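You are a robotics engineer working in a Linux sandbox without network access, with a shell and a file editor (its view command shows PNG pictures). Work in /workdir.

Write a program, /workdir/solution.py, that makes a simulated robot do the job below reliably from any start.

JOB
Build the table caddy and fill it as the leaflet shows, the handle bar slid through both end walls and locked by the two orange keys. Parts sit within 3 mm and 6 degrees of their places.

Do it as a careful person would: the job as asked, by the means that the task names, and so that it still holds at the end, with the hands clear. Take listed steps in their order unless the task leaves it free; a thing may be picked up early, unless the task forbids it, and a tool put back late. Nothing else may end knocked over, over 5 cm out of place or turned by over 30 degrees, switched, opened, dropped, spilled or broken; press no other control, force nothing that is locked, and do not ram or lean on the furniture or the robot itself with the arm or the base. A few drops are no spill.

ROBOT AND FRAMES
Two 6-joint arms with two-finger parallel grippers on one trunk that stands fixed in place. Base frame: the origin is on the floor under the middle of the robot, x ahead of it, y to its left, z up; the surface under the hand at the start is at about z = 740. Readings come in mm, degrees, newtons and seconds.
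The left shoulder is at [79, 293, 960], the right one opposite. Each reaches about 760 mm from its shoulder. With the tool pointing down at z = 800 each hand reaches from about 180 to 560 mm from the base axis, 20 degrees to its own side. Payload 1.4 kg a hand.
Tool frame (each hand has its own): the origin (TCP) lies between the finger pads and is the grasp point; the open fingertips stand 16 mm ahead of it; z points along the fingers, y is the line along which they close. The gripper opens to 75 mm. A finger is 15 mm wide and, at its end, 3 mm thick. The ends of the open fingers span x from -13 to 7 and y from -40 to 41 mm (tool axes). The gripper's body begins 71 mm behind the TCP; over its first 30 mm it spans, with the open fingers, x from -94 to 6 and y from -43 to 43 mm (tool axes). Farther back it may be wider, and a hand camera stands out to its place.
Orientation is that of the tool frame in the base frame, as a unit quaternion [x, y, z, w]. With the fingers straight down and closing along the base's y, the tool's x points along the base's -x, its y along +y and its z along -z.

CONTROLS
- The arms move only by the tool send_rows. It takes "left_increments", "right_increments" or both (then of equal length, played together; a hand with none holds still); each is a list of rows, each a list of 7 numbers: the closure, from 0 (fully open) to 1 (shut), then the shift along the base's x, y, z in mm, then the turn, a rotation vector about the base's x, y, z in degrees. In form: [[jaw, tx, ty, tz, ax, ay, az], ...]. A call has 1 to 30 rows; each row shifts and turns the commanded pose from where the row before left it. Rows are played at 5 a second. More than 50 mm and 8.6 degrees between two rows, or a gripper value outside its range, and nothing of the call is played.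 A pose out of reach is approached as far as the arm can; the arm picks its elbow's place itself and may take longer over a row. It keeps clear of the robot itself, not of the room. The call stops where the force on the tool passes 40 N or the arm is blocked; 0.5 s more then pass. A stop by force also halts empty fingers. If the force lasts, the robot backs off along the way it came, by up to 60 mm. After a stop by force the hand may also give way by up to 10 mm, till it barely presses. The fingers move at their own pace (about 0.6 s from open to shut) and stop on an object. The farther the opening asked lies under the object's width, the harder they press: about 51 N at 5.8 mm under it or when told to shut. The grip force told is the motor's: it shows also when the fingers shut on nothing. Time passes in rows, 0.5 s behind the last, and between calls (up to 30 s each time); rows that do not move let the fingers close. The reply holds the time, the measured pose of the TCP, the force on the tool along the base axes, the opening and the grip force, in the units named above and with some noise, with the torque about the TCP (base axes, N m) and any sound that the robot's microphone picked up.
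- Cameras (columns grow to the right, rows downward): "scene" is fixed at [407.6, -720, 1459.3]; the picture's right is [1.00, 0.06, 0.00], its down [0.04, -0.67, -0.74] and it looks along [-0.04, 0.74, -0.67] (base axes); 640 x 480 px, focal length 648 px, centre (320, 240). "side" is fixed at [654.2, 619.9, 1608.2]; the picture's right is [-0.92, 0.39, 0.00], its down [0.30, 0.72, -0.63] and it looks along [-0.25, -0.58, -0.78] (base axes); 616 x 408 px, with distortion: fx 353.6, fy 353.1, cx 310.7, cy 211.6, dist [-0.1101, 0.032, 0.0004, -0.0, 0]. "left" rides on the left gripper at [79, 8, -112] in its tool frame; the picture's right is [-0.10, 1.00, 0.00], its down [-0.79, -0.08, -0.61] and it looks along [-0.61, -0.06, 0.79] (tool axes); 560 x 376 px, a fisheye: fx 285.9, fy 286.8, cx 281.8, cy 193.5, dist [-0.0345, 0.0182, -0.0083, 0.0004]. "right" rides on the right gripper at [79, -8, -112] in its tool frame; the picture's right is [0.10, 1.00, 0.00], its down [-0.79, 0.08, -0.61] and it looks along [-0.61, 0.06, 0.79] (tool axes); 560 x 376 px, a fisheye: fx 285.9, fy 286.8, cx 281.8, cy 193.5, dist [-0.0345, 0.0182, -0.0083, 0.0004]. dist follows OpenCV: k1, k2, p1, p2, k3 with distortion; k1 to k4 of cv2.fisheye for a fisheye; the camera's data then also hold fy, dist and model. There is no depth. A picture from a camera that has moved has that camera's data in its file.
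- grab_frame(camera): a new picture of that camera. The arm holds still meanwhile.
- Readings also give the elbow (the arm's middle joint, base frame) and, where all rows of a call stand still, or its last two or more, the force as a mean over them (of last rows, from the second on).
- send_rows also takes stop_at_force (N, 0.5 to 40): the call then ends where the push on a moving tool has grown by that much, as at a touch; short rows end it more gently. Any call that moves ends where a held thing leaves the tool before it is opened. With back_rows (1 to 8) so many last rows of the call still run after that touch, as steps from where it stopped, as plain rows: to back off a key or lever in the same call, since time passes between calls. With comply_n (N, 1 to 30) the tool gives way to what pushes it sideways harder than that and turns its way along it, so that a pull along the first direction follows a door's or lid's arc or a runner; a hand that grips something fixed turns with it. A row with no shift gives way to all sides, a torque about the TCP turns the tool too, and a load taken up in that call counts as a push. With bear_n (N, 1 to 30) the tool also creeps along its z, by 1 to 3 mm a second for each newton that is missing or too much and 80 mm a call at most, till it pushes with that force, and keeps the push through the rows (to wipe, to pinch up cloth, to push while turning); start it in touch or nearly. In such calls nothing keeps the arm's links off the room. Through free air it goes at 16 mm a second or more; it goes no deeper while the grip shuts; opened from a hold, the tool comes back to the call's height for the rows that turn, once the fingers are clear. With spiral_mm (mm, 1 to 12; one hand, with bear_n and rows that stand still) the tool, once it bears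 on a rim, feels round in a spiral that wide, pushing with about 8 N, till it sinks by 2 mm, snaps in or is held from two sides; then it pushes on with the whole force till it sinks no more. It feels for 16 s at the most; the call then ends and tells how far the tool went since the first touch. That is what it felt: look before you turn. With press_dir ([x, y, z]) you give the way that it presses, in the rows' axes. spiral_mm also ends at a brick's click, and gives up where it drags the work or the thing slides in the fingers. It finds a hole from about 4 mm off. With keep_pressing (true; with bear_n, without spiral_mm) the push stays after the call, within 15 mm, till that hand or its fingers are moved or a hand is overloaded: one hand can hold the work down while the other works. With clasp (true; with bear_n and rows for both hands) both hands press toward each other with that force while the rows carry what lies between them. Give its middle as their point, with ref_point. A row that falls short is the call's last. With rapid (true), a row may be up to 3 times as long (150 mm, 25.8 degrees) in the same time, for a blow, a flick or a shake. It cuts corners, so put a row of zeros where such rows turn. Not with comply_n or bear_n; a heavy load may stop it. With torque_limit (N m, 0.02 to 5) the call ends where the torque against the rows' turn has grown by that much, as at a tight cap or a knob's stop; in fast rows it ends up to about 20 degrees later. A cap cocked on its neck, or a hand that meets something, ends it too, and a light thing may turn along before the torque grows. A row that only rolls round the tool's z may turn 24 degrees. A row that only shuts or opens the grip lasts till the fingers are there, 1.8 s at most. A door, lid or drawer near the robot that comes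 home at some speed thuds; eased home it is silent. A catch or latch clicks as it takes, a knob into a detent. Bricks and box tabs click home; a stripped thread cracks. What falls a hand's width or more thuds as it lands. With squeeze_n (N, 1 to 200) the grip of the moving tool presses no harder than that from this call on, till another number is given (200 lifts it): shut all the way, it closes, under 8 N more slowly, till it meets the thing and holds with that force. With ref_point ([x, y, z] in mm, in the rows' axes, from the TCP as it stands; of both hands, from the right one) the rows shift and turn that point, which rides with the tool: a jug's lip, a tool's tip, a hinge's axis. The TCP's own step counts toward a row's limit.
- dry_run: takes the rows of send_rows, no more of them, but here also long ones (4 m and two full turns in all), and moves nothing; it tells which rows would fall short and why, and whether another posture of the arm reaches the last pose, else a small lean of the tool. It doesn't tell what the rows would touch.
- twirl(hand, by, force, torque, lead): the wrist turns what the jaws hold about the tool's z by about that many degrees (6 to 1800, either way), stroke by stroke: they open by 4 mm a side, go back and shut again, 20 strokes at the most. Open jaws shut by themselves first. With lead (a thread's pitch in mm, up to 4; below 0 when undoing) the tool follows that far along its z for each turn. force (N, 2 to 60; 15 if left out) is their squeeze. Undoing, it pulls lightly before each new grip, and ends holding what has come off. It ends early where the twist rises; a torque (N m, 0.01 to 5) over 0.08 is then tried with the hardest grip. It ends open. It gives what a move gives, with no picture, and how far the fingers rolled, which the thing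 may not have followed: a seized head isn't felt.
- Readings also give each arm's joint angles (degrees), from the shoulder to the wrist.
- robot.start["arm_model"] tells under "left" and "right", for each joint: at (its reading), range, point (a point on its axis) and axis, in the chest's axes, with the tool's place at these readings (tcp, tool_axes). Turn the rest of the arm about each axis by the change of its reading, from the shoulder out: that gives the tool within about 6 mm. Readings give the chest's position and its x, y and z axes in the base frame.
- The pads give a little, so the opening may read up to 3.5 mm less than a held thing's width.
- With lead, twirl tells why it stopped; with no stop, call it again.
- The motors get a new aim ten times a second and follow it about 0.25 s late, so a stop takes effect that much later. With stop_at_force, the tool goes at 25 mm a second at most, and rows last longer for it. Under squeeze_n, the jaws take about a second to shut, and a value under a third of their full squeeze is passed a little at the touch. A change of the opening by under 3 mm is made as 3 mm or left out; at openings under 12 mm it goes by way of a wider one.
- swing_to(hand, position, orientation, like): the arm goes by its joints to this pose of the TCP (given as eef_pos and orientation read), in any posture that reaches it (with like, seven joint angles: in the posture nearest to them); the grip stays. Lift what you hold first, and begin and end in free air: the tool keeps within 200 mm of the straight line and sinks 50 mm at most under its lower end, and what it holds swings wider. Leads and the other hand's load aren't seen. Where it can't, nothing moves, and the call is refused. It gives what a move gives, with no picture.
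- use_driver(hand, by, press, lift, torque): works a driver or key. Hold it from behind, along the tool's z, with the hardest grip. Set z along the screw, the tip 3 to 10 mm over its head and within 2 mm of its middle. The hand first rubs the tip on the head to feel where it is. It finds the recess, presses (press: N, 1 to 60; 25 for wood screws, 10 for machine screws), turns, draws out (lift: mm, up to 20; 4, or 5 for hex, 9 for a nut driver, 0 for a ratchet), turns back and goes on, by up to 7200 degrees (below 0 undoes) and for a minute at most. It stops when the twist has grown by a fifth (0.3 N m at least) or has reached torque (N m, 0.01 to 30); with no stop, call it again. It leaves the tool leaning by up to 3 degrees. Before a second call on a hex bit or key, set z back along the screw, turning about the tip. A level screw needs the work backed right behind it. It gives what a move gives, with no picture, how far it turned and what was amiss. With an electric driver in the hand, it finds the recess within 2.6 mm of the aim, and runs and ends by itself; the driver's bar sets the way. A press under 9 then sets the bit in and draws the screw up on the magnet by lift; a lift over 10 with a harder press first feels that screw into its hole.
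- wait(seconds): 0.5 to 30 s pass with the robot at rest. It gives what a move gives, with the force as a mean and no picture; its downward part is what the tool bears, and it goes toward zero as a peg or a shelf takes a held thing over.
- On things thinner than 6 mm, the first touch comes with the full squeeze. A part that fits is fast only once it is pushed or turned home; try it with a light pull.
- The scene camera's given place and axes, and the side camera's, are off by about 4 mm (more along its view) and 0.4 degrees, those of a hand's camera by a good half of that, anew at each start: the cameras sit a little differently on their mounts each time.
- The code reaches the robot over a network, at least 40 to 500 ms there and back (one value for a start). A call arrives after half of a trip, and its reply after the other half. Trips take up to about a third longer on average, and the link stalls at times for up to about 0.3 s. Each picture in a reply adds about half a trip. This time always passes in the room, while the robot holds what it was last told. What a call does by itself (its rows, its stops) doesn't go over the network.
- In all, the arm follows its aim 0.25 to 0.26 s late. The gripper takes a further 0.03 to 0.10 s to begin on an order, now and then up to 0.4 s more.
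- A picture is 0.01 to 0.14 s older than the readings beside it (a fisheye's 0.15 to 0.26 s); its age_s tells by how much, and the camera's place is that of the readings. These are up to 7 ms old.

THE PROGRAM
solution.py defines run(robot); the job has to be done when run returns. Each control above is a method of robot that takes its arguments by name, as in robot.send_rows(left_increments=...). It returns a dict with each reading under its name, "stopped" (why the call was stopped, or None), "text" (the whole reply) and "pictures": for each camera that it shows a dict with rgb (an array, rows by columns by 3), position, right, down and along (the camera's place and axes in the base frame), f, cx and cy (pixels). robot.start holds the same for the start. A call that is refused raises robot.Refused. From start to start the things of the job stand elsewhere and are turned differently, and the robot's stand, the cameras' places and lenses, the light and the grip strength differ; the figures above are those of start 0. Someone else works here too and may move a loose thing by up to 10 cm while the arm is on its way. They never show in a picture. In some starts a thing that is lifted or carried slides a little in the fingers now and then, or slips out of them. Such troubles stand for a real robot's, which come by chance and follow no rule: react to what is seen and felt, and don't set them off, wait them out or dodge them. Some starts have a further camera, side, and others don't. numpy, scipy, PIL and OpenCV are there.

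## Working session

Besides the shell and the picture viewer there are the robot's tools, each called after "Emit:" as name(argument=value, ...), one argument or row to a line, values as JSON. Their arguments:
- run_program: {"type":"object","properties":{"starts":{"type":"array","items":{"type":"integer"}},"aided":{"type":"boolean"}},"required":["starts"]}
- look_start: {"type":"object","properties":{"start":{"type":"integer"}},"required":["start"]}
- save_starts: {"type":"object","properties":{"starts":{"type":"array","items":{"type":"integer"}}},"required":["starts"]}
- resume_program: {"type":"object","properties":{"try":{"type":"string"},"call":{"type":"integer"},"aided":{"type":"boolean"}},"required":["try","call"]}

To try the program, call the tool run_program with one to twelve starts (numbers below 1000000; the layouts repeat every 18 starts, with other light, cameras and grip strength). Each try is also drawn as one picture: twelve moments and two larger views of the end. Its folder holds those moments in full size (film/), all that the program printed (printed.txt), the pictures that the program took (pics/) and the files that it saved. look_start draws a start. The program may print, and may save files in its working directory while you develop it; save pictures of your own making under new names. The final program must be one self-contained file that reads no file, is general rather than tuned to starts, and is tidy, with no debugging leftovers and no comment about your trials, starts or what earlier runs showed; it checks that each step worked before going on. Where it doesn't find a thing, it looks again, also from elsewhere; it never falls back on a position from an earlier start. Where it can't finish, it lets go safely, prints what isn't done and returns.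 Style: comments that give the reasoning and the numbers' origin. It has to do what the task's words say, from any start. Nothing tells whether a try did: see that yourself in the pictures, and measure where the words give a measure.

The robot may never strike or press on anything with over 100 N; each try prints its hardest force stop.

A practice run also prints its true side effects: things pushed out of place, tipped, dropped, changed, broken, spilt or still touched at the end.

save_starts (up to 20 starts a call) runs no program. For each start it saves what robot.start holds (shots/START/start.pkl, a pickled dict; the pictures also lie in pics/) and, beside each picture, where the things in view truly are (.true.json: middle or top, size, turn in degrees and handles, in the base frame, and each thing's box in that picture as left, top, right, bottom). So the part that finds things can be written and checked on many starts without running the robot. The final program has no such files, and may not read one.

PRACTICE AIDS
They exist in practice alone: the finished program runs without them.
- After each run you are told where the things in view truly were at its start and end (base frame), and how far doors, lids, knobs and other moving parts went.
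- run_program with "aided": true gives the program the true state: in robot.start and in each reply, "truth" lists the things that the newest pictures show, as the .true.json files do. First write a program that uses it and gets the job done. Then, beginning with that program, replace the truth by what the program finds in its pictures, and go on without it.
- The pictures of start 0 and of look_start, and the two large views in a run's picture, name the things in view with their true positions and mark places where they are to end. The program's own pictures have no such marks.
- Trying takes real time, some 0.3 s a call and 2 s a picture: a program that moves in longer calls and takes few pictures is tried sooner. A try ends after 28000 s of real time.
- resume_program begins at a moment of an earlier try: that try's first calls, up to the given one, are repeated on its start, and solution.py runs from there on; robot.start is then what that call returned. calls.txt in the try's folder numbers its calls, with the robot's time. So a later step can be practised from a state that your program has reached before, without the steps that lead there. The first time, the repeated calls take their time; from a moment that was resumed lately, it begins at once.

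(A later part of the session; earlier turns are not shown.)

```bash
cd /workdir; cat dev/s30_chain.py dev/s40_belief.py
```

```text
from s25_find import *

# ---------------------------------------------------------------- the arms' geometry

JOINTS = [0, 1, 3, 4, 5, 6]   # the third of the seven readings belongs to no joint


class Chain:
    """An arm as a turning plane with three pitch joints, a side joint and a roll; solved in closed form.

    Its six angles (degrees) are: the plane's azimuth; the upper arm's pitch from straight up; the
    elbow's bend; the wrist's bend; the lean out of the plane; the roll about the tool's z."""

    def __init__(self, model, chest):
        point, axis = np.array(model["point"])[JOINTS] + chest, np.array(model["axis"])[JOINTS]
        tool = pose(np.array(model["tcp"]) + chest, Rotation.from_matrix(np.array(model["tool_axes"]).T).as_matrix())
        wrist = point[5] + axis[5] * ((point[4] - point[5]) @ axis[5])   # where the last two axes meet
        self.root = np.r_[point[0, :2], point[1, 2]]
        self.offset = np.linalg.norm(point[1] - self.root)
        self.links = np.linalg.norm([point[2] - point[1], point[3] - point[2], wrist - point[3]], axis=1)
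        self.wrist = put(inv(tool), wrist)
        now = self.solve(tool)
        self.signs = np.sign(np.sum(axis * self.place(now)[2], 1))
        self.zero = now - self.signs * np.array(model["at"])[JOINTS]
        self.limits = np.sort(self.zero[:, None] + self.signs[:, None] * np.array(model["range"])[JOINTS], 1)
        self.limits[2, 0] = 6   # the elbow is to stay short of straight

    def read(self, tool, angles):
        """The angles that best fit both the pose reading (good to 0.1 mm and 0.1 degrees) and the joints' readings."""
        direct = self.zero + self.signs * np.array(angles)[JOINTS]
        now = self.place(direct)[0]
        slopes = np.linalg.solve(twists(pose(now[:3, 3])), self.twists(direct))
        return direct + np.linalg.solve(slopes.T @ slopes + 1.5 * np.eye(6), slopes.T @ np.concatenate(gap(now, tool)))

    def margin(self, q):
        """Degrees that each joint has left to its nearer limit."""
        return np.minimum(q - self.limits[:, 0], self.limits[:, 1] - q)

    def place(self, q):
        """Tool poses, and a point and the axis of each joint, for one or many sets of angles."""
        q = np.radians(q)[..., None]
        out = np.cos(q[..., 0, :]) * X + np.sin(q[..., 0, :]) * Y
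        across = np.cos(q[..., 0, :]) * Y - np.sin(q[..., 0, :]) * X
        points, pitch = [self.root + 0 * out, self.root + self.offset * out], 0
        for i in range(3):
            pitch = pitch + q[..., 1 + i, :]
            ahead = np.sin(pitch) * out + np.cos(pitch) * Z
            points.append(points[-1] + self.links[i] * ahead)
        x0 = np.cos(pitch) * out - np.sin(pitch) * Z
        z = np.cos(q[..., 4, :]) * ahead - np.sin(q[..., 4, :]) * across
        y0 = np.cos(q[..., 4, :]) * across + np.sin(q[..., 4, :]) * ahead
        cosine, sine = np.cos(q[..., 5, :]), np.sin(q[..., 5, :])
        tool = np.zeros(out.shape[:-1] + (4, 4))
        tool[..., :3, :3] = np.stack([cosine * x0 + sine * y0, cosine * y0 - sine * x0, z], -1)
        tool[..., :3, 3], tool[..., 3, 3] = points[-1] - tool[..., :3, :3] @ self.wrist, 1
        return tool, np.stack(points + points[-1:], -2), np.stack([Z + 0 * out, across, across, across, x0, z], -2)

    def solve(self, tool):
        """Angles for one or many tool poses. Past full reach the elbow's bend comes out negative."""
        wrist = tool[..., :3, 3] + tool[..., :3, :3] @ self.wrist - self.root
        azimuth = np.arctan2(wrist[..., 1], wrist[..., 0])
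        cosine, sine = np.cos(azimuth)[..., None], np.sin(azimuth)[..., None]
        out, across, z = cosine * X + sine * Y, cosine * Y - sine * X, tool[..., :3, 2]
        pitch = np.pi - np.arctan2(np.sum(z * out, -1), -z[..., 2])
        lean = -np.arcsin(np.clip(np.sum(z * across, -1), -1, 1))
        x0 = np.cos(pitch)[..., None] * out - np.sin(pitch)[..., None] * Z
        roll = np.arctan2(-np.sum(x0 * tool[..., :3, 1], -1), np.sum(x0 * tool[..., :3, 0], -1))
        a, b, c = self.links
        far = np.hypot(wrist[..., 0], wrist[..., 1]) - self.offset - c * np.sin(pitch)
        high = wrist[..., 2] - c * np.cos(pitch)
        bend = (far ** 2 + high ** 2 - a * a - b * b) / (2 * a * b)
        elbow = np.arccos(np.clip(bend, -1, 1))
        shoulder = np.arctan2(far, high) - np.arctan2(b * np.sin(elbow), a + b * np.cos(elbow))
        return np.degrees(np.stack([azimuth, shoulder, elbow - np.maximum(bend - 1, 0), pitch - shoulder - elbow, lean, roll], -1))

    def twists(self, q):
        """Columns: how the hand moves for one degree of each joint."""
        _, points, axes = self.place(q)
        return np.radians(np.vstack([np.cross(points, axes).T, axes.T]))

    def loads(self, q):
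        """Torque (N m) of the arm's own weight on each joint; the masses (kg) are estimates."""
        tool, points, axes = self.place(q)
        hand = tool[..., :3, 3] + tool[..., :3, :3] @ np.array([-44.0, 0, -130])
        masses = [(1.2, points[..., 1:3, :].mean(-2), 1), (1.0, points[..., 2:4, :].mean(-2), 2), (0.4, points[..., 3, :], 3), (0.9, hand, 5)]
        lever = np.cross(Z, axes)
        return sum(-9.8e-3 * mass * np.sum((at[..., None, :] - points) * lever, -1) * (np.arange(6) <= last) for mass, at, last in masses)


def read_pose(reply, side):
    return pose(reply[side + "_eef_pos"], Rotation.from_quat(reply[side + "_orientation"]).as_matrix())
from s30_chain import *

# ---------------------------------------------------------------- what is believed about the scene

EXACT = np.zeros(6)
SEEN = 0.3   # a thing counts as seen if this share of its edges is found


def flat(mm, degrees):
    """Doubt about something that stands on a level surface."""
    return np.array([mm, mm, 0, 0, 0, degrees], float)


def free(mm, degrees):
    return np.array([mm] * 3 + [degrees] * 3, float)


class Frame:
    """A pose relative to a parent frame (or to the room), with six uncertain numbers of its own."""

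    def __init__(self, belief, name="", shape=None):
        self.belief, self.name, self.shape = belief, name, shape
        self.slot = belief.extend(np.zeros(6), EXACT)
        self.parent, self.anchor = None, None

    def attach(self, parent, local, doubt):
        self.parent, self.anchor = parent, local
        self.belief.renew(self.slot, 0, doubt)
        return self

    def spot(self, place, doubt, camera, height):
        """Put the frame where a camera sees it stand: if that camera is off, so is the frame, along the rays that meet `height`."""
        belief, slopes, point = self.belief, camera.slopes(), np.r_[place[:2, 3], height]
        self.attach(None, place, doubt)
        ray, moves = point - camera.pose()[:3, 3], slopes[:3] + np.cross(slopes[3:].T, point).T
        follows = np.zeros((6, len(belief.x)))
        follows[:2], follows[5] = (place[:3, :3].T @ (moves - np.outer(ray / ray[2], moves[2])))[:2], np.degrees(slopes[5]) * (doubt[5] > 0)
        belief.cov[self.slot] += follows @ belief.cov
        belief.cov[:, self.slot] += belief.cov @ follows.T

    def loosen(self, doubt, about=None):
        """Add doubt, along the frame's own axes or those of another pose."""
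        spread = np.diag(doubt) if about is None else np.linalg.solve(twists(self.pose()), twists(about)) * doubt
        self.belief.cov[self.slot, self.slot] += spread @ spread.T

    def known(self):
        return self.anchor is not None and (self.parent is None or self.parent.known())

    def local(self):
        return self.anchor @ nudge(self.belief.x[self.slot])

    def pose(self):
        return self.local() if self.parent is None else self.parent.pose() @ self.local()

    def slopes(self):
        """The frame's twist for each number of the belief."""
        slopes = np.zeros((6, len(self.belief.x))) if self.parent is None else self.parent.slopes()
        slopes[:, self.slot] += twists(self.pose())
        return slopes

    def doubt(self, other=None):
        """Sigmas of the pose along its own axes, relative to another frame."""
        slopes = np.linalg.solve(twists(self.pose()), self.slopes() - (0 if other is None else other.slopes()))
        return np.sqrt(np.maximum(np.diag(slopes @ self.belief.cov @ slopes.T), 0))


class Belief:
    """A Kalman filter over the arms' errors, the cameras' mounts and the poses of all things."""

    def __init__(self):
        self.x, self.cov = np.zeros(0), np.zeros((0, 0))
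        self.rng = np.random.default_rng(0)

    def extend(self, mean, doubt):
        slot = slice(len(self.x), len(self.x) + len(mean))
        self.x, self.cov = np.r_[self.x, mean], np.pad(self.cov, (0, len(mean)))
        self.renew(slot, mean, doubt)
        return slot

    def renew(self, slot, mean, doubt):
        self.x[slot], self.cov[slot], self.cov[:, slot] = mean, 0, 0
        self.cov[slot, slot] = np.diag(np.square(doubt))

    def relate(self, things, camera):
        """Each thing's motion against the camera, along its own axes, for each number of the belief."""
        seen_from = camera.slopes()
        return np.vstack([np.linalg.solve(twists(thing.pose()), thing.slopes() - seen_from) for thing in things])

    def outline(self, view, camera, things, others):
        """The things' edge points, with how they move in the picture when each thing moves along its axes."""
        view.pose = camera.pose()
        places = [thing.pose() for thing in things]
        edges = view.edges([(thing.shape, place) for thing, place in zip(things, places)] + others(things), len(things))
        slopes, moves = view.slopes(edges["point"]), np.zeros((len(edges["at"]), 2, 6 * len(things)))
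        for i, place in enumerate(places):
            rows = edges["body"] == i
            moves[rows, :, 6 * i:6 * i + 6] = slopes[rows] @ twists(place)
        return edges, moves

    def fit(self, view, camera, things, others):
        """Update from one picture, the best known things first. Gives each visible thing's share of edges found.

        others(things) lists all other bodies that may hide something."""
        support = {}
        while True:
            things = [thing for thing in things if thing not in support]
            if not things:
                return support
            edges, moves = self.outline(view, camera, things, others)
            visible = [i for i in range(len(things)) if np.sum(edges["body"] == i) >= 8]
            if not visible:
                return support
            relation = self.relate(things, camera)
            cov = relation @ self.cov @ relation.T

            def spreads(cov):
                blur = np.sqrt(np.maximum(np.sum(moves @ cov * moves, (1, 2)), 0))
                return {i: np.mean(blur[edges["body"] == i]) for i in visible}

            spread = spreads(cov)
            leader = min(visible, key=lambda i: (spread[i] + 1) / np.sum(edges["body"] == i) ** 0.25)
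            own = slice(6 * leader, 6 * leader + 6)
            left = spreads(cov - cov[:, own] @ np.linalg.solve(cov[own, own] + 1e-6 * np.eye(6), cov[own]))
            batch = [things[i] for i in visible if left[i] < 2.0]   # all that is fixed once the leader is
            support.update(self.settle(view, camera, batch, others))

    def settle(self, view, camera, things, others):
        """Fit things that move together. If the picture doesn't bear the fit out, the belief stays as it was."""
        start, count = self.x.copy(), 6 * len(things)
        edges, moves = self.outline(view, camera, things, others)
        relation = self.relate(things, camera)
        cov = relation @ self.cov @ relation.T
        spread = np.mean(np.sqrt(np.maximum(np.sum(moves @ cov * moves, (1, 2)), 0)))
        if spread > 2 and np.any(edges["paint"] != WHITE):
            power, ways = np.linalg.eigh(cov)
            keep = power > 1e-3
            causes = view.hunt(edges, moves @ (ways[:, keep] * np.sqrt(power[keep])), spread, self.rng)
            self.x = start + self.cov @ relation.T @ (ways[:, keep] / np.sqrt(power[keep])) @ causes
        for reach in (6, 3.5, 2.2, 2) if spread > 1 else (3.5, 2):
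            edges, moves = self.outline(view, camera, things, others)
            if len(moves) == 0:
                self.x = start
                view.shown.update(dict.fromkeys(things, 0))
                return dict.fromkeys(things, 0.0)
            offset, trust = view.seek(edges, reach)
            # Besides the poses, each kind of edge may look a little fat or thin, and each shape is a little off its drawing.
            slopes = np.c_[np.sum(moves * edges["normal"][:, :, None], 1), edges["sign"][:, None] == np.arange(-1, 3)]
            relation = np.vstack([self.relate(things, camera), np.zeros((4, len(start)))])
            cov = relation @ self.cov @ relation.T + np.diag(np.r_[np.tile(free(0.06, 0.05), len(things)), [0.4, 0.2, 0.2, 0.2]] ** 2)
            prior, step = np.linalg.inv(cov), np.zeros(count + 4)
            moved = relation @ (self.x - start)
            for width in (0.45 * reach, 0.3 * reach, 0.25 * reach, 0.25 * reach):
                weight = trust / (1 + ((offset - slopes @ step) / width) ** 2) / 0.55 ** 2
                after = np.linalg.inv(slopes.T @ (slopes * weight[:, None]) + prior)
                step = after @ (slopes.T @ (weight * offset) - prior @ moved)
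            gain = self.cov @ relation.T @ prior
            self.x = start + gain @ (moved + step)
        found = (trust > 0.3) & (np.abs(offset - slopes @ step) < 0.8)
        view.shown.update({thing: max(np.sum(edges["body"] == i), 8) for i, thing in enumerate(things)})
        support = {thing: np.sum(found[edges["body"] == i]) / view.shown[thing] for i, thing in enumerate(things)}
        view.fitted.append(dict(edges, found=found, trust=trust, miss=offset - slopes @ step))
        missing = [thing for thing in things if support[thing] < SEEN]
        if missing:
            self.x = start
            rest = [thing for thing in things if thing not in missing]
            support.update(self.settle(view, camera, rest, others) if rest else {})
        else:
            self.cov = self.cov - gain @ (cov - after) @ gain.T
            self.cov = (self.cov + self.cov.T) / 2
        view.pose = camera.pose()
        return support


class Linkage:
    """Where an arm's tool truly is: the readings' angles are off by a few degrees, and the wrist sags."""

    def __init__(self, belief, chain):
        self.belief, self.chain, self.q, self.memo = belief, chain, None, None
        self.root = Frame(belief).attach(None, pose(chain.root), free(12, 0.7))
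        self.offsets = belief.extend(np.zeros(6), np.full(6, 2.8))
        self.sag = belief.extend([0, 0.06, 0, 1, 1, 0], [0, 0.15, 0.4, 0.5, 0.5, 0])   # degrees per N m
        self.play = belief.extend(np.zeros(6), EXACT)

    def known(self):
        return True

    def read(self, q):
        """Take new readings. The gears' play is open again in each joint that moved, and the rest drifts a little."""
        moved = np.full(6, 90.0) if self.q is None else np.abs(q - self.q)
        self.q, self.memo, belief, keep = q, None, self.belief, np.exp(-moved / 0.5)
        belief.x[self.play] *= keep
        belief.cov[self.play] *= keep[:, None]
        belief.cov[:, self.play] *= keep
        belief.cov[self.play, self.play] += np.diag((1 - keep ** 2) * np.array([0.1, 0.06, 0.08, 0.1, 0.15, 0.15]) ** 2)
        belief.cov[self.offsets, self.offsets] += np.eye(6) * 0.01 ** 2 * moved.max() / 10

    def errors(self, q):
        x = self.belief.x
        return x[self.offsets] + x[self.sag] * self.chain.loads(q) + x[self.play]

    def footing(self):
        return self.root.pose() @ pose(-self.chain.root)

    def place(self, q):
        """As Chain.place, but as things truly are at these readings."""
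        footing = self.footing()
        tool, points, axes = self.chain.place(q + self.errors(q))
        return footing @ tool, put(footing, points), axes @ footing[:3, :3].T

    def pose(self):
        if self.memo is None or not np.array_equal(self.memo[0], self.belief.x):
            self.memo = self.belief.x.copy(), self.place(self.q)[0]
        return self.memo[1]

    def solve(self, tool):
        """The readings at which the tool truly stands at these poses."""
        true = self.chain.solve(inv(self.footing()) @ tool)
        return true - self.errors(true - self.belief.x[self.offsets])

    def slopes(self):
        footing, slopes = self.footing(), self.root.slopes()
        joints = twists(footing) @ np.diag([1, 1, 1, *np.degrees([1, 1, 1])]) @ self.chain.twists(self.q + self.errors(self.q))
        slopes[:, self.offsets], slopes[:, self.play], slopes[:, self.sag] = joints, joints, joints * self.chain.loads(self.q)
        return slopes
```

```bash
cd /workdir; cat dev/s50_hand.py dev/s60_plan.py
```

```text
from s40_belief import *

# ---------------------------------------------------------------- moving an arm

WIDE = 75.0   # the gripper's full opening
# Friction holds each joint still until its aim is about this many degrees ahead.
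STICTION = np.array([0.06, 0.24, 0.1, 0.46, 0.46, 0.55])


class Trouble(Exception):
    """A step can't go on as planned."""


class Hand:
    """One arm with its gripper and camera. Poses are true ones; q are angles as the robot reads them."""

    def __init__(self, robot, belief, side):
        start = robot.start
        self.robot, self.side = robot, side
        self.chain = Chain(start["arm_model"][side], start["chest position"])
        self.arm, self.tool = Linkage(belief, self.chain), Frame(belief)
        self.aim, self.closure = read_pose(start, side), 0.0
        self.load, self.span = None, None   # the part in hand, and its width between the pads
        self.lens = View(start["pictures"][side])
        self.camera = Frame(belief).attach(self.tool, inv(self.aim) @ self.lens.told, free(2.5, 0.3))
        self.tips = [Frame(belief, "fingertip", fingertip(sign)) for sign in (1, -1)]
        self.read(start)

    def read(self, reply):
        self.q = self.chain.read(read_pose(reply, self.side), reply[self.side + "_joint angles"])
        self.opening, self.force = reply[self.side + "_gripper_width"], np.linalg.norm(reply[self.side + "_contact_force"])
        self.arm.read(self.q)
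        self.tool.attach(self.arm, np.eye(4), free(0.12, 0.06))   # the readings' noise

    def pose(self):
        return self.tool.pose()

    def solve(self, tools):
        return self.arm.solve(np.asarray(tools) @ inv(self.tool.local()))

    def holds(self, width):
        """The pads give, so the opening reads up to 3.5 mm less than a held thing's width."""
        return -4.5 < self.opening - width < 1.5

    def balls(self, q, extra):
        """Centres and radii of balls that cover the arm: `extra` (in tool axes) first, then eleven for the links."""
        tool, joint, axis = self.arm.place(np.atleast_2d(q))
        upper, fore = joint[:, 2] - joint[:, 1], joint[:, 3] - joint[:, 2]
        back = unit(np.cross(fore, axis[:, 2]))   # the forearm's housing lies to this side of its axis
        links = [(joint[:, 4], 42), (joint[:, 4] - 52 * axis[:, 4], 44), (joint[:, 3], 44)]
        links += [(joint[:, 2] + share * fore + 50 * (1 - share) * back, radius) for share, radius in ((0.75, 42), (0.5, 42), (0.25, 74))]
        links += [(joint[:, 2] + 20 * back, 66)] + [(joint[:, 1] + share * upper, 40) for share in (0.75, 0.5, 0.25, 0)]
        centres, radii = zip(*links)
        return np.concatenate([put_all(tool, extra[:, :3]), np.stack(centres, 1)], 1), np.r_[extra[:, 3], radii]

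    def send(self, aims, **options):
        """Play commanded poses, one a row. True if all of them ran."""
        for first in range(0, len(aims), 30):
            rows, aim = [], self.aim
            for goal in aims[first:first + 30]:   # the robot rounds each row to a tenth, so the rest goes into the next one
                shift, spin = np.round(gap(aim, goal), 1)
                aim = pose(aim[:3, 3] + shift, turn(np.radians(spin)) @ aim[:3, :3])
                rows.append([round(self.closure, 2), *shift.tolist(), *spin.tolist()])
            reply = self.robot.send_rows(**{self.side + "_increments": rows}, **options)
            self.read(reply)
            ran = not reply["stopped"] and not any("out of reach" in key for key in reply)
            self.aim = aim if ran else read_pose(reply, self.side)   # the robot goes on from where it got to
            if self.load is not None and not self.holds(self.span):
                part, self.load = self.load, None
                part.lose()
                raise Trouble(f"the {part.name} slipped out of the fingers")
            if not ran:
                return False
        return True

    def follow(self, path, rest=1, pressed=False, **options):
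        """Go through these angles, one set a row, each joint's aim leading by its friction."""
        way, aims = np.clip((self.chain.solve(self.aim) - self.q) / STICTION, -1, 1), []
        for before, q in zip([self.q] + list(path), path):
            way = np.clip(way + (q - before) / 0.12, -1, 1)
            aims.append(q + way * STICTION)
        poses = [self.aim]
        for aim in self.chain.place(np.array(aims + aims[-1:] * rest))[0]:   # no row may be longer than 50 mm or 8.6 degrees
            last, (shift, spin) = poses[-1], gap(poses[-1], aim)
            count = int(max(np.linalg.norm(shift) / 48, np.linalg.norm(spin) / 8.3)) + 1
            poses += [blend(last, aim, (i + 1) / count) for i in range(count)]
        ran = self.send(poses[1:], **options)
        self.trail(way, path[-1], pressed, ran)
        if ran and not pressed and self.force < 8:
            self.learn(path[-1])
        return ran

    def learn(self, goal):
        """A miss in free air is up to 3 mm of chance, and for the rest sag or a commanded pose that isn't where it was thought.

        The robot moves that pose without a word when it has to keep clear of itself, so a large miss counts nearly in full."""
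        shift, spin = gap(*self.chain.place(np.array([self.q, goal]))[0])
        large = soft(np.linalg.norm(shift), 3, 7)
        self.aim = pose(self.aim[:3, 3] - (0.12 + 0.55 * large) * np.clip(shift, -5, 5), turn(np.radians(-0.12 * spin)) @ self.aim[:3, :3])

    def trace(self, tools, **options):
        path = self.solve(tools)
        if np.any(self.chain.margin(path) < [0, 0, -5, 0, 0, 0]):
            raise Trouble(f"the {self.side} hand can't reach")
        return self.follow(path, **options)

    def glide(self, goal, pace=8.0, **options):
        """A straight line at `pace` mm a row, slower at its end."""
        now = self.pose()
        shift, spin = gap(now, goal)
        count = int(max(np.linalg.norm(shift) / pace, np.linalg.norm(spin) / (pace / 3)) * 1.3) + 1
        shares = np.sin(np.pi / 2 * np.arange(1, count + 1) / count)
        return self.trace([blend(now, goal, share) for share in shares], **options)

    def arrive(self, goal, within=1.0, pace=8.0):
        """Go straight to a pose in free air and correct what friction left over."""
        misses = []
        for _ in range(3):
            shift, spin = gap(self.pose(), goal)
            if np.linalg.norm(shift) < within and np.linalg.norm(spin) < 0.5 * within:
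                return
            misses.append(shift)
            # friction doesn't leave 4 mm twice running and the same way
            if (len(misses) > 2 and min(unit(shift) @ miss for miss in misses[1:]) > 4) or not self.glide(goal, pace):
                raise Trouble(f"the {self.side} hand ran into something")

    def travel(self, corners):
        """Follow straight lines in joint space, slowing down at each corner."""
        path = []
        for a, b in zip([self.q] + corners, corners):
            tools = self.chain.place(np.linspace(a, b, 9))[0]
            steps = np.array([[np.linalg.norm(part) for part in gap(p, n)] for p, n in zip(tools, tools[1:])])
            rows = max(8 * np.max(steps / (32, 7)), np.abs(b - a).max() / 7)   # 160 mm and 35 degrees a second
            speed = np.minimum(1, (np.minimum(np.arange(int(rows) + 3), np.arange(int(rows) + 3)[::-1]) + 1) / 3)
            path += list(a + (b - a) * (np.cumsum(speed) / speed.sum())[:, None])
        if not self.follow(path):
            raise Trouble(f"the {self.side} hand was stopped on its way")

    def relax(self):
        """Stop pushing: aim at where the arm is."""
        self.send([self.chain.place(self.q)[0]] * 2)

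    def open(self, width):
        self.closure = 1 - width / WIDE
        self.send([self.aim] * 2)

    def shut(self, force=200):
        self.closure = 1.0
        self.send([self.aim] * 4, squeeze_n=force)
from s50_hand import *
from scipy.sparse.csgraph import dijkstra

# ---------------------------------------------------------------- planning

PAD = np.array([0, 0, 10.0])   # the pads' middle in tool axes
# The robot's own beam and mast, with the room that it keeps from them.
STAND = [(Lump([(x, y, z) for x in xs for y in ys for z in zs]), np.eye(4))
         for xs, ys, zs in (((-100, 165), (-420, 420), (0, 910)), ((-45, 45), (-45, 45), (0, 1700)))]
# The leaflet stands behind the work and leans back by 36 degrees.
BACKDROP = Lump([(x, y, z) for x, z in ((0, 0), (200, 275), (200, 0)) for y in (-700, 900)])

# The table goes on to the right of this kit, with other people's things on it.
NEIGHBOURS = Lump([(x, y, z) for x in (200, 900) for y in (-900, -290) for z in (0, 130)])

# Until the table has been searched, anything as tall as an end wall in its rack may stand anywhere on it.
UNSEEN = Lump([(x, y, z) for x in (200, 800) for y in (-900, 900) for z in (TABLE, TABLE + 145)])


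def room_around(centres, radii, bodies, floor=TABLE, far=60.0):
    """The least gap (at most `far`) between the balls of each pose and the bodies or the table."""
    points, radius = centres.reshape(-1, 3), np.broadcast_to(radii, centres.shape[:2]).ravel()
    gaps = np.minimum(points[:, 2] - floor - radius, far)
    low, high = points - (radius + far)[:, None], points + (radius + far)[:, None]
    for shape, place in bodies:
        frame = place @ shape.axes
        corners = put(frame, shape.corners)
        near = np.flatnonzero(low[:, 2] < corners[:, 2].max())
        near = near[np.all((low[near, :2] < corners.max(0)[:2]) & (high[near, :2] > corners.min(0)[:2]), 1)]
        gaps[near] = np.minimum(gaps[near], shape.distance(put(inv(frame), points[near])) - radius[near])
    return gaps.reshape(centres.shape[:2]).min(1)


def room_at(places, balls, bodies):
    """The least gap between the bodies and a set of balls that is put at each of these poses."""
    return room_around(put_all(np.reshape(places, (-1, 4, 4)), balls[:, :3]), balls[:, 3], bodies, -np.inf)


def between(centres, radii, others, their_radii):
    """The least gap between two sets of balls, pose by pose."""
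    squares = np.sum(centres ** 2, -1)[..., None] + np.sum(others ** 2, -1)[..., None, :] - 2 * centres @ np.swapaxes(others, -1, -2)
    return (np.sqrt(np.maximum(squares, 0)) - radii[:, None] - their_radii).min((-2, -1))


def arm_room(hand, q, balls, bodies, partner=None):
    """The least gap between an arm and the bodies, itself and its partner's balls."""
    centres, radii = hand.balls(q, balls)
    gaps = np.minimum(room_around(centres[:, :-1], radii[:-1], bodies + STAND), room_self(centres, radii))
    if partner is not None:   # the robot keeps its arms apart by itself, which would spoil a planned move
        gaps = np.minimum(gaps, between(centres, radii, *partner) - 15)
    return gaps


def room_self(centres, radii):
    big = np.flatnonzero(radii[:-11] > 7)
    return 50 + 5 * between(centres[:, big], radii[big], centres[:, -8:], radii[-8:])   # its own links need no room to spare


def strain(hand, q):
    """Grows as joints near their limits, steeply over the last degrees, so that a plan keeps a reserve; infinite at them."""
    margin = np.maximum(hand.chain.margin(q), 0)
    return np.where(margin.min(-1) > 1, np.sum(np.exp(-margin / [8, 8, 14, 6, 12, 8]) + np.maximum(4.5 - margin, 0), -1), np.inf)


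def shortest(lengths, passable):
    """The nodes after node 0 on the shortest way to node 1. Legs are tested in batches, the most promising first."""
    lengths, tested = lengths.copy(), np.eye(len(lengths), dtype=bool)
    for turn_count in range(40):
        far, before = dijkstra(np.where(np.isfinite(lengths), lengths, 0), indices=[0, 1], return_predecessors=True)
        if not np.isfinite(far[0, 1]):
            break
        way = [1]
        while way[0]:
            way.insert(0, before[0, way[0]])
        if tested[way[:-1], way[1:]].all():
            return way[1:]
        through = np.where(tested, np.inf, far[0][:, None] + lengths + far[1])
        legs = np.argsort(through, None)[:min(1 + 10 * turn_count, 40)]
        i, j = np.unravel_index(legs[np.isfinite(through.flat[legs])], through.shape)
        tested[i, j] = tested[j, i] = True
        lengths[i, j] = lengths[j, i] = np.where(passable(i, j), lengths[i, j], np.inf)
    return None


def plan_way(hand, start, goal, balls, bodies, partner, rng, upright=None):
    """Corners of a free way in joint space. upright: a direction (tool axes) that has to keep pointing up."""
    def room(q):
        gaps = arm_room(hand, q, balls, bodies, partner)
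        return gaps if upright is None else np.where(hand.arm.place(q)[0][:, 2, :3] @ upright > 0.85, gaps, -99)

    ends = np.array([start, goal])
    end_tools, end_room = hand.arm.place(ends)[0], room(ends)

    def free_of_all(q, wanted):
        # near the two ends the way can be no freer than they are
        away = np.linalg.norm(hand.arm.place(q)[0][:, None, :3, 3] - end_tools[:, :3, 3], axis=2)
        return room(q) > np.minimum(wanted, (end_room - 1 + 0.2 * away).min(1))

    for wanted, count in ((22, 0), (22, 120), (12, 250), (8, 400)):
        shares, reach = np.clip(rng.uniform(-0.6, 1.6, count), 0, 1), rng.uniform(0.15, 1, (count, 1))
        lifted = hand.arm.place(start + shares[:, None] * (goal - start))[0]
        inward = unit((hand.chain.root - lifted[:, :3, 3]) * (1, 1, 0))
        lifted[:, :3, 3] += reach * (rng.uniform(40, 190, (count, 1)) * Z + rng.uniform(-20, 130, (count, 1)) * inward + rng.normal(0, 30, (count, 3)))
        swung = start + shares[:, None] * (goal - start) + reach * rng.normal([0, -18, 8, 0, 0, 0], [14, 12, 12, 12, 10, 10], (count, 6))
        nodes = np.vstack([hand.arm.solve(lifted), swung])
        nodes = nodes[hand.chain.margin(nodes).min(1) > 3]
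        nodes = np.vstack([ends, nodes[free_of_all(nodes, wanted + 4)]]) if len(nodes) else ends
        places = hand.arm.place(nodes)[0][:, :3, 3]
        lengths = np.linalg.norm(places[:, None] - places, axis=2) + 3 * np.linalg.norm(nodes[:, None] - nodes, axis=2)
        crowded = np.r_[0, 0, 60 - np.minimum(room(nodes[2:]), 60)] if len(nodes) > 2 else np.zeros(2)

        def passable(first, second):
            # tested more closely toward its ends, where a way may be tight
            legs = [nodes[i] + (nodes[j] - nodes[i]) * np.sin(np.linspace(0, np.pi / 2, int(lengths[i, j] / 17) + 5))[:, None] ** 2
                    for i, j in zip(first, second)]
            return np.logical_and.reduceat(free_of_all(np.vstack(legs), wanted), np.cumsum([0] + [len(leg) for leg in legs[:-1]]))

        way = shortest(lengths + 40 + crowded + crowded[:, None], passable)
        if way:
            return list(nodes[way])
    return None


class Part(Frame):
    """A thing to be moved, with the ways to hold it."""

    def __init__(self, belief, name, shape, width, spots, standoff, lift, entry, leans=range(-72, 73, 8), force=200):
        """width: where it is held; spots: (x, y, z, cost) for the pads; standoff: how far back the fingers are clear of it;
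        lift: how far up it is clear of its rack; entry: how far from its seat it is clear of the caddy; force: the squeeze."""
        super().__init__(belief, name, shape)
        self.width, self.standoff, self.lift, self.entry, self.force = width, standoff, lift, entry, force
        self.round, self.skin = isinstance(shape, Bottle), skin(shape)
        self.opening = width + (24 if self.round else 16)
        self.turns = np.array([level(0, 0, 0, yaw) for yaw in range(0, 360, 15 if self.round else 180)])
        self.grips = np.array([pose(spot[:3], rot(Y, lean) @ DOWN) @ pose(-PAD) for spot in spots for lean in leans])
        self.grip_costs = np.array([spot[3] + (lean / 55) ** 2 for spot in spots for lean in leans])
        clear = room_at(self.grips, BODY_BALLS, [(shape, np.eye(4))]) > 2
        self.grips, self.grip_costs = self.grips[clear], self.grip_costs[clear]
        # A sheet out of reach is taken with the hand leaning out of its plane; it straightens as it leaves the rack.
        self.tilts = [0] if width > 6 else [0, 4, -4, 7, -7, 10, -10, 13, -13, 16, -16]
        self.last_seen, self.web, self.pinches = None, 0, np.zeros((0, 4, 4))

    def with_web(self, width, x, z):
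        """A sheet that lies flat is pinched across a narrow web at +-x, z, the fingertips 3.5 mm below its face."""
        self.web = width
        self.pinches = np.array([face @ pose((side * x, 5.25 * abs(np.sin(np.radians(lean))) - 0.5, z), rot(X, 90) @ rot(Z, roll) @ rot(Y, lean))
                                 @ pose((0, 0, -15.5)) for face in self.turns for side in (1, -1) for roll in (90, -90) for lean in (0, 15, -15, 30, -30)])
        return self

    def lose(self):
        self.last_seen, self.parent, self.anchor = self.pose(), None, None

    def way_out(self, grips):
        """The direction in which the part leaves its seat, in its own axes: the bar toward the end that is held, all else upward."""
        return np.sign(grips[..., :1, 3]) * X if self.name == "handle bar" else np.zeros(grips.shape[:-2] + (3,)) + Z

    def balls(self, grip, width):
        """The hand with this part in it."""
        return np.vstack([hand_balls(width), np.c_[put(inv(grip), self.skin[:, :3]), self.skin[:, 3]]])


def tilted(degrees):
    return pose(PAD, rot(X, degrees)) @ pose(-PAD)


def stations(tools, rise, release):
    """For tool poses at the part: those poses, the ones with the fingers drawn back, and the lifted ones."""
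    lifted = tools.copy()
    lifted[..., :3, 3] += rise
    return np.stack([tools, tools @ pose((0, 0, -release)), lifted], -3)


def station_costs(hand, part, tools, rise, bodies, opening, partner=None):
    """What it costs to hold the part with the tool at each of these poses, to come or go, and to lift it."""
    shape, q = tools.shape[:-2], hand.arm.solve(stations(tools, rise, part.standoff).reshape(-1, 3, 4, 4))
    costs = strain(hand, q).max(1)
    fit = np.flatnonzero(np.isfinite(costs))
    if len(fit) and bodies is not None:
        middle = np.concatenate([q[fit], (q[fit, :1] + q[fit, 1:]) / 2], 1)
        gaps = arm_room(hand, middle.reshape(-1, 6), hand_balls(opening), bodies, partner).reshape(len(fit), -1).min(1)
        costs[fit] += np.where(gaps > -1, 2 * np.exp(-np.maximum(gaps, 0) / 5) + 3 * np.maximum(2.5 - gaps, 0), np.inf)
    return costs.reshape(shape)


def pick_costs(hand, part, place, bodies):
    """For each of the part's grips: the least cost of taking it from `place`, and the tool's pose on the part for that."""
    costs, tools = np.full(len(part.grips), np.inf), part.grips.copy()
    for tilt in part.tilts:
        todo = np.flatnonzero(costs > abs(tilt) / 2)
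        if len(todo) == 0 or np.min(costs) < abs(tilt) / 2 - 2:
            break
        options = part.turns @ (part.grips[todo] @ tilted(tilt))[:, None]
        tried = station_costs(hand, part, place @ options, part.lift * Z, bodies, part.opening + abs(tilt) / 2) + abs(tilt) / 2
        better = tried.min(1) < costs[todo]
        costs[todo[better]], tools[todo[better]] = tried.min(1)[better], options[np.arange(len(todo)), tried.argmin(1)][better]
    return costs + part.grip_costs, tools


def seat_costs(hand, part, seat, grips, bodies):
    """The cost of putting the part in (at one or many poses) with each grip, for each way round that it fits."""
    seats = seat[..., None, None, :, :] @ part.turns
    rise = (part.entry + 12) * (seats[..., :3, :3] @ part.way_out(grips)[:, None, :, None])[..., 0]
    return station_costs(hand, part, seats @ grips[:, None], rise, bodies, part.width + 8)
```

```bash
cd /workdir; cat dev/s70_shop.py dev/s75_scout.py
```

```text
from s60_plan import *
import copy

# ---------------------------------------------------------------- the robot at its table

REST = np.array([10.0, -22, 88, 97, 0, 0])   # drawn back and up, out of the other arm's way
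CROSS_SPOTS = [(side * x, 0, z, x / 60 + (z - 34) / 15) for x, z in ((15, 34), (22, 34), (34, 34), (24, 39), (31, 39)) for side in (1, -1)]
# The higher spots on the bar are for when it lies on the table.
BAR_SPOTS = [(side * x, 0, z, (x - 78) / 15 + 1.5 * (z - 0.5)) for x, z in ((78, 0.5), (83, 0.5), (80, 3.5)) for side in (1, -1)]
WEB = (10.8, 65.5)   # between a sheet's end and its outer notch: the width, and the x at which the open fingers straddle it
IN_RACK = np.array([0.2, 0.2, 0.05, 0.5, 0.05, 0.1])   # a sheet's play in its slot


def tabbed(belief, name, shape):
    return Part(belief, name, shape, 6, [(0, 0, 21, 0), (-12, 0, 26, 0.3), (12, 0, 26, 0.3)], 42, 22, 9).with_web(*WEB, 38)


def end_wall(belief):
    spots = [(0, 0, 113, 0)] + [(side * x, 0, z, cost) for x, z, cost in ((17, 103, 0.2), (32, 82, 0.6), (48, 58, 1.2)) for side in (1, -1)]
    return Part(belief, "end wall", END_WALL, 6, spots, 48, 24, 80).with_web(*WEB, 10)


def bottle(belief, name, profiles, paint):
    """Bottles are held by their caps, which stay above the walls."""
    (radius, low), (_, high) = profiles[1][:2]
    return Part(belief, name, Bottle(profiles, paint), 2 * radius, [(0, 0, (low + high) / 2 + 1.7, 0)], 40, 15, 48, range(-45, 46, 9), 20)


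def placed(things):
    return [(thing.shape, thing.pose()) for thing in things]


class Workshop:
    def __init__(self, robot):
        self.robot, self.belief = robot, Belief()
        belief, self.rng = self.belief, self.belief.rng
        self.hands = [Hand(robot, belief, side) for side in ("left", "right")]
        self.cameras = {hand.side: hand.camera for hand in self.hands}
        self.cameras["scene"] = Frame(belief).attach(None, View(robot.start["pictures"]["scene"]).told, np.array([4, 4, 7, 0.4, 0.4, 0.4]))
        self.left_rack, self.right_rack = Frame(belief, "left rack", LEFT_RACK), Frame(belief, "right rack", RIGHT_RACK)
        self.key_block, self.cradle = Frame(belief, "key block", KEY_BLOCK), Frame(belief, "cradle", CRADLE)
        # The base is pinched between its edge and an outer slot, in which one fingertip then stands 6 mm deep.
        self.base = Part(belief, "base", BASE, 75 - PITCH - 3.15, [(x - 2, 68.7, 2, 0) for x in (-28, 28)], 25, 0, 0, (8, 0, -10, -20, -30))
        self.base.opening = 22
        self.walls = [tabbed(belief, "side wall", SIDE_WALL), tabbed(belief, "tabbed divider", DIVIDER), tabbed(belief, "side wall", SIDE_WALL)]
        self.cross = Part(belief, "cross divider", CROSS, 6, CROSS_SPOTS, 32, 24, 48).with_web(*WEB, 10)
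        self.ends = [end_wall(belief), end_wall(belief)]
        self.bottles = [bottle(belief, "salt shaker", SHAKER, WHITE), bottle(belief, "pepper shaker", SHAKER, BLACK),
                        bottle(belief, "sauce bottle", SQUEEZER, RED), bottle(belief, "mustard bottle", SQUEEZER, YELLOW)]
        self.bar = Part(belief, "handle bar", BAR, 16, BAR_SPOTS, 30, 25, 148)
        self.keys = [Part(belief, "key", KEY, 6, [(0, 0, 20, 0)], 28, 26, 27).with_web(7, 0, -8) for _ in range(2)]
        for sheet, y in zip(self.walls, (-45, 0, 45)):
            sheet.attach(self.left_rack, level(0, y, 0), IN_RACK)
        for sheet, y in zip([self.cross] + self.ends, (-45, 0, 45)):
            sheet.attach(self.right_rack, level(0, y, -12), IN_RACK)
        for key, y in zip(self.keys, (-22, 22)):
            key.attach(self.key_block, level(0, y, 0), IN_RACK)
        self.things = [self.left_rack, self.right_rack, self.key_block, self.cradle, self.base, *self.walls, self.cross,
                       *self.ends, *self.bottles, self.bar, *self.keys]

    def partner(self, hand):
        return self.hands[hand is self.hands[0]]

    def bodies(self, but=()):
        return placed(thing for thing in self.things if thing.known() and thing not in but)

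    def obstacles(self, but=(), reach=0.0):
        """The leaflet stands just behind the racks, except where a thing to be reached shows that it doesn't."""
        if not self.right_rack.known():
            return [(UNSEEN, np.eye(4)), (BACKDROP, pose((560, 0, TABLE)))]
        x, y = self.right_rack.pose()[:2, 3]
        return self.bodies(but) + [(BACKDROP, pose((max(x + 82, reach + 35), 0, TABLE))), (NEIGHBOURS, pose((0, y, TABLE)))]

    def robot_bodies(self):
        links = [(Balls(centres[0], radii), np.eye(4)) for centres, radii in (hand.balls(hand.q, BODY_BALLS[-3:]) for hand in self.hands)]
        return links + [body for hand in self.hands for body in hand_bodies(hand.pose(), hand.opening)]

    def occluders(self, but):
        return self.bodies(but) + self.robot_bodies()

    def picture(self, name):
        readings = self.robot.wait(seconds=0.5)   # the joints creep for a moment, and the picture is older than the readings
        view = View(self.robot.grab_frame(camera=name)["pictures"][name])
        view.readings, view.camera = readings, self.cameras[name]
        self.recall(view)
        return view

    def recall(self, view):
        """Set the arms' model to the moment of this picture."""
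        for hand in self.hands:
            hand.read(view.readings)
        view.pose = view.camera.pose()

    def refine(self, view, things=None):
        """Fit all known things in a picture. Gives each visible thing's support."""
        self.recall(view)
        return self.belief.fit(view, view.camera, [thing for thing in things or self.things if thing.known()], self.occluders)

    def sight_fingertips(self, hand, view):
        for tip, side in zip(hand.tips, (1, -1)):
            tip.attach(hand.tool, pose((0, side * hand.opening / 2, 0)), np.array([0.1, 0.15, 0.1, 0, 0, 0]))
        return self.belief.settle(view, hand.camera, hand.tips, lambda things: [])

    # ------------------------------------------------ planned moves

    def balls_of(self, hand):
        return hand_balls(hand.opening) if hand.load is None else hand.load.balls(inv(hand.load.local()), hand.span)

    def swept(self, hand, q=None):
        centres, radii = hand.balls(hand.q if q is None else q, self.balls_of(hand))
        return centres.reshape(-1, 3), np.tile(radii, len(centres))

    def go(self, hand, goal):
        """Travel to these angles along a free way; the other arm draws back if it has to."""
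        other, load = self.partner(hand), hand.load
        if hand.chain.margin(goal).min() < 0.5:
            raise Trouble(f"the {hand.side} hand can't reach")
        reach = hand.arm.place(np.array([hand.q, goal]))[0][:, 0, 3].max()
        upright = load.local()[:3, 2] if load is not None and load.round and load.pose()[2, 2] > 0.9 else None
        while True:
            resting = np.abs(other.q - REST).max() < 3
            if resting or between(*self.swept(hand, goal), *self.swept(other)) > 25:
                way = plan_way(hand, hand.q, goal, self.balls_of(hand), self.obstacles([load], reach), self.swept(other), self.rng, upright)
                if way:
                    return hand.travel(way)
            if resting or goal is REST:
                raise Trouble(f"no free way for the {hand.side} hand")
            self.go(other, REST)

    def viewpoints(self, hand, target, bodies, keep_off, count=5000):
        """Random arm poses that are free and have the target in the clear part of the picture, above the fingertips."""
        rng = self.rng
        off, side = np.radians(rng.uniform(6, 45, count)), np.radians(rng.uniform(-30, 30, count))
        spot = hand.camera.local()[:3, 3] + rng.uniform(180, 340, (count, 1)) * np.c_[
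            -np.sin(off) * np.cos(side), np.sin(side), np.cos(off) * np.cos(side)]
        azimuth = np.degrees(np.arctan2(*(target - hand.chain.root)[1::-1]))
        tools = hand.chain.place(rng.uniform([azimuth - 30, 0, 90, 10, -65, -105], [azimuth + 30, 0, 90, 115, 65, 105], (count, 6)))[0]
        tools[:, :3, 3] = target - np.einsum("nij,nj->ni", tools[:, :3, :3], spot)
        q = hand.arm.solve(tools)
        q = q[hand.chain.margin(q).min(1) > 6]
        big = keep_off[1] > 20
        q = q[arm_room(hand, q, BODY_BALLS[-4:-2], [], (keep_off[0][big], keep_off[1][big])) > 12]   # a quick first sieve
        return q[arm_room(hand, q, hand_balls(hand.opening), bodies, keep_off) > 18]

    def insight(self, hand, tool, first, second, rest, spot):
        """What a picture from this tool pose would tell about the first bodies against the second, as an inverse covariance at `spot`."""
        view = copy.copy(hand.lens)
        view.pose = tool @ hand.camera.local()
        edges = view.edges(first + second + rest + hand_bodies(tool, hand.opening), len(first + second))
        rows = np.sum(view.slopes(edges["point"]) * edges["normal"][:, :, None], 1) @ twists(pose(spot))
        own = edges["body"] < len(first)
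        return np.linalg.inv(sum(np.linalg.inv(part.T @ part + 0.02 * np.eye(6)) for part in (rows[own], rows[~own])))

    def vantage(self, hand, target, doubt, keep_off):
        """Bring a hand's camera to the view of the target that leaves the least doubt(tool pose), clear of the balls `keep_off`."""
        other = self.partner(hand)
        bodies, balls = self.obstacles([other.load]), hand_balls(hand.opening)
        options = self.viewpoints(hand, target, bodies, keep_off)
        eyes = (hand.arm.place(options)[0] @ hand.camera.local())[:, :3, 3] - target
        options = options[np.argsort(np.linalg.norm(eyes, axis=1) + 0.5 * eyes[:, 2] + self.rng.uniform(0, 90, len(eyes)))[:28]]
        if arm_room(hand, hand.q, balls, bodies, keep_off)[0] > 7 and np.linalg.norm(hand.pose()[:3, 3] - target) < 300:
            options = np.vstack([options, hand.q])
        costs = [doubt(hand.arm.place(q)[0]) * (1 if np.array_equal(q, hand.q) else 1.2 + np.abs(q - hand.q).max() / 600) for q in options]
        for q in options[np.argsort(costs)[:6]]:
            if np.array_equal(q, hand.q):
                return
            way = plan_way(hand, hand.q, q, balls, bodies, self.swept(other), self.rng)
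            if way:
                return hand.travel(way)
        self.go(hand, REST)

    def watch(self, worker, tools, spot, out, targets):
        """Bring the other hand's camera to where it best shows the worker's load (with the tool at tools[0]) against the targets.

        It keeps clear of the worker at all these tool poses. What counts is the fit at `spot`, across the direction `out`."""
        hand, load = self.partner(worker), worker.load
        held, seen, rest = [(load.shape, tools[0] @ load.local())], placed(targets), self.bodies([load, *targets])
        # The worker's own camera counts for less: it can't see a sheet slide, and of a glossy bottle little but the cap.
        known = self.insight(worker, tools[0], held, seen, rest, spot) * (0.02 if load.round else 0.3) + 0.1 * np.eye(6)
        known[:3, :3] += 4 * load.round * np.outer(tools[0][:3, 1], tools[0][:3, 1])   # the pads centre a cap
        weights = np.r_[1 - 0.6 * out ** 2, np.zeros(3) if load.round else 0.3 + 0.2 * out ** 2]
        rest = rest + hand_bodies(tools[0], worker.opening)

        def doubt(tool):
            return np.sqrt(weights @ np.diag(np.linalg.inv(known + self.insight(hand, tool, held, seen, rest, spot))))

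        self.vantage(hand, spot, doubt, self.swept(worker, np.vstack([worker.solve(tools), worker.q])))
from s70_shop import *

# ---------------------------------------------------------------- finding things

# Angles from which the hands' cameras overlook the table between them, the fingers well above all that stands on it.
LOOKOUTS = {"left": [(15, 0, 75, 85, 0, 10), (-30, 5, 72, 83, 0, -20), (-5, -10, 90, 100, 0, 0)],
            "right": [(35, 5, 72, 83, 0, 20), (0, 0, 75, 85, 0, 0), (15, -10, 90, 100, 0, 10)]}


class Scout(Workshop):
    front = AREA[0, 0, 0]   # x of the table's near edge

    def family(self, thing):
        return [thing] + [other for other in self.things if other.parent is thing]

    def searchable(self, name):
        view = self.picture(name)
        view.prepare_search(self.robot_bodies())
        return view

    def overlook(self, hands, jitter):
        """Pictures from the lookouts, each moved at random by up to `jitter` degrees, and from the scene camera."""
        views = []
        for hand in hands:
            for q in LOOKOUTS[hand.side]:
                self.go(hand, q + jitter * self.rng.uniform(-1, 1, 6) * (1, 0.3, 0.3, 0.6, 1, 2))
                views.append(self.searchable(hand.side))
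                self.sight_fingertips(hand, views[-1])
                self.refine(views[-1])
        return views + [self.searchable("scene")]

    def bears_out(self, thing, views, place):
        """Fit a thing with all that stands in it, from a guess made in the first view. Gives the share of its edges found."""
        self.recall(views[0])
        thing.spot(place, flat(5, 4), views[0].camera, place[2, 3])
        found = shown = 0
        for view in views:
            for member, share in self.refine(view, self.family(thing)).items():
                found, shown = found + share * view.shown[member], shown + view.shown[member]
            if found < SEEN * shown:
                break
        return found / (shown + 100)   # a few edges prove little

    def find_plate(self, thing, height, views, allowed):
        """Search for something flat that lies at this height; the likeliest guesses are checked in all pictures."""
        belief, sheets = self.belief, [part for part in self.family(thing)[1:] if not part.round]
        bodies = [(thing.shape, pose((0, 0, height)))] + [(part.shape, pose((0, 0, height)) @ part.local()) for part in sheets]
        for view in views:
            self.recall(view)
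        before = kept = belief.x.copy(), belief.cov.copy(), thing.anchor
        best, tried = 0.4, []
        for _, view, place in stencil_guesses(views, bodies, allowed):
            if best < 0.62 and len(tried) < 6 and not any(np.linalg.norm(gap(place, other)) < 15 for other in tried):
                tried.append(place)
                belief.x, belief.cov = before[0].copy(), before[1].copy()
                share = self.bears_out(thing, sorted(views, key=lambda other: other is not view), shifted(place, height * Z))
                self.note("   guess", thing.name, place[:2, 3], round(yaw_of(place)), round(share, 2))
                if share > best:
                    best, kept = share, (belief.x.copy(), belief.cov.copy(), thing.anchor)
        belief.x, belief.cov, thing.anchor = kept
        self.recall(views[-1])
        return kept is not before

    def turn_base(self, views):
        """The bare base is square but for its slots: turn it by a quarter if they then fall on dark streaks with wood on both sides."""
        lines = np.array([[(x, y + across, 0) for across in (-11, -2, 0, 2, 11)] for x in (-33, -28, -23, 23, 28, 33) for y in (-PITCH, 0, PITCH)])
        streaks = np.zeros(2)
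        for view in views:
            self.recall(view)
            at = view.pixels([put(self.base.pose() @ level(0, 0, 0, yaw), lines) for yaw in (0, 90)])
            light, wood = view.lookup(view.bright[None], 0, at), view.lookup(view.match, WOOD, at) * view.inside(at)
            streaks += np.sum(soft(light[..., 1:-1].min(2) / light[..., ::4].min(2), 0.9, 0.6) * wood[..., ::4].min(2), 1)
        self.note("   slots", streaks)
        if streaks[1] > 2 * streaks[0] + 2:
            self.base.attach(None, self.base.pose() @ level(0, 0, 0, 90), flat(3, 1))
            for view in views:
                self.refine(view, [self.base])

    def find_bottle(self, part, views, allowed):
        for view in views:
            self.recall(view)
        others = self.bodies([part])
        middles = np.c_[AREA[allowed], np.full(allowed.sum(), TABLE + 12)]
        allowed = allowed.copy()
        allowed[allowed] = room_around(middles[:, None], np.zeros(1), others) > 11.9
        guesses = bottle_guesses(views, part.shape, allowed, others, 3)
        self.note("   guess", part.name, [(round(score, 2), place[:2, 3]) for score, place in guesses])
        score, place = guesses[0]
        if score < 0.3:
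            return False
        part.attach(None, place, flat(3, 0))
        for view in views:
            self.refine(view, [part])
        return True

    def survey(self):
        """Find everything; what isn't found is looked for again from other places."""
        views = []
        for jitter in (0, 10, 15, 15):
            views = views[-7:] + self.overlook(self.hands, jitter)
            for thing, height in ((self.right_rack, 18), (self.left_rack, 18), (self.key_block, 24), (self.base, 12), (self.bar, 18)):
                if not thing.known():
                    self.find_plate(thing, TABLE + height, views, AREA[..., 0] > self.front)
            if self.base.known():
                self.turn_base(views)
            if self.bar.known():
                self.cradle.attach(None, self.bar.pose(), EXACT)
            if self.right_rack.known() and self.left_rack.known():
                for view in views:
                    self.recall(view)
                self.front = table_front(views, min(put(place @ shape.axes, shape.corners)[:, 0].min() for shape, place in self.bodies()) + 10)[0]
                for part in self.bottles:
                    if not part.known():
                        self.find_bottle(part, views, (AREA[..., 0] > self.front + 15) & (AREA[..., 0] < self.right_rack.pose()[0, 3] + 200))
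            missing = [thing.name for thing in self.things if not thing.known()]
            if not missing:
                return
        raise Trouble("can't find the " + ", ".join(missing))

    def relocate(self, thing, views):
        """Search round a loose thing's last place: someone may have moved it by up to 10 cm."""
        last = thing.pose()
        allowed = (np.linalg.norm(AREA - last[:2, 3], axis=2) < 135) & (AREA[..., 0] > self.front)
        if thing in self.bottles:
            return self.find_bottle(thing, views, allowed)
        found = self.find_plate(thing, last[2, 3], views, allowed)
        # of the ways round that look much the same, the one nearest to the last holds
        turned = yaw_of(thing.pose()) - yaw_of(last)
        back = wrap(turned, 90 if self.family(thing) == [self.base] else 180) - turned
        if abs(back) > 1:
            thing.attach(None, thing.pose() @ level(0, 0, 0, back), flat(2, 1))
            self.refine(views[0], self.family(thing))
        return found

    def look(self, hand):
        """Refine all that this hand's camera sees, and follow up what should show but doesn't. Gives each visible thing's support."""
        self.view = view = self.picture(hand.side)
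        support = self.refine(view)
        for thing in [self.base] + self.bottles:
            if thing.parent is None and support.get(thing, 1) < SEEN and view.shown[thing] > 30:
                view.prepare_search(self.robot_bodies())
                if self.relocate(thing, [view, self.searchable("scene")]):
                    support[thing] = 1.0
        if support.get(self.base, 0) > SEEN and self.family(self.base) == [self.base]:
            self.turn_base([view])
        return support
```

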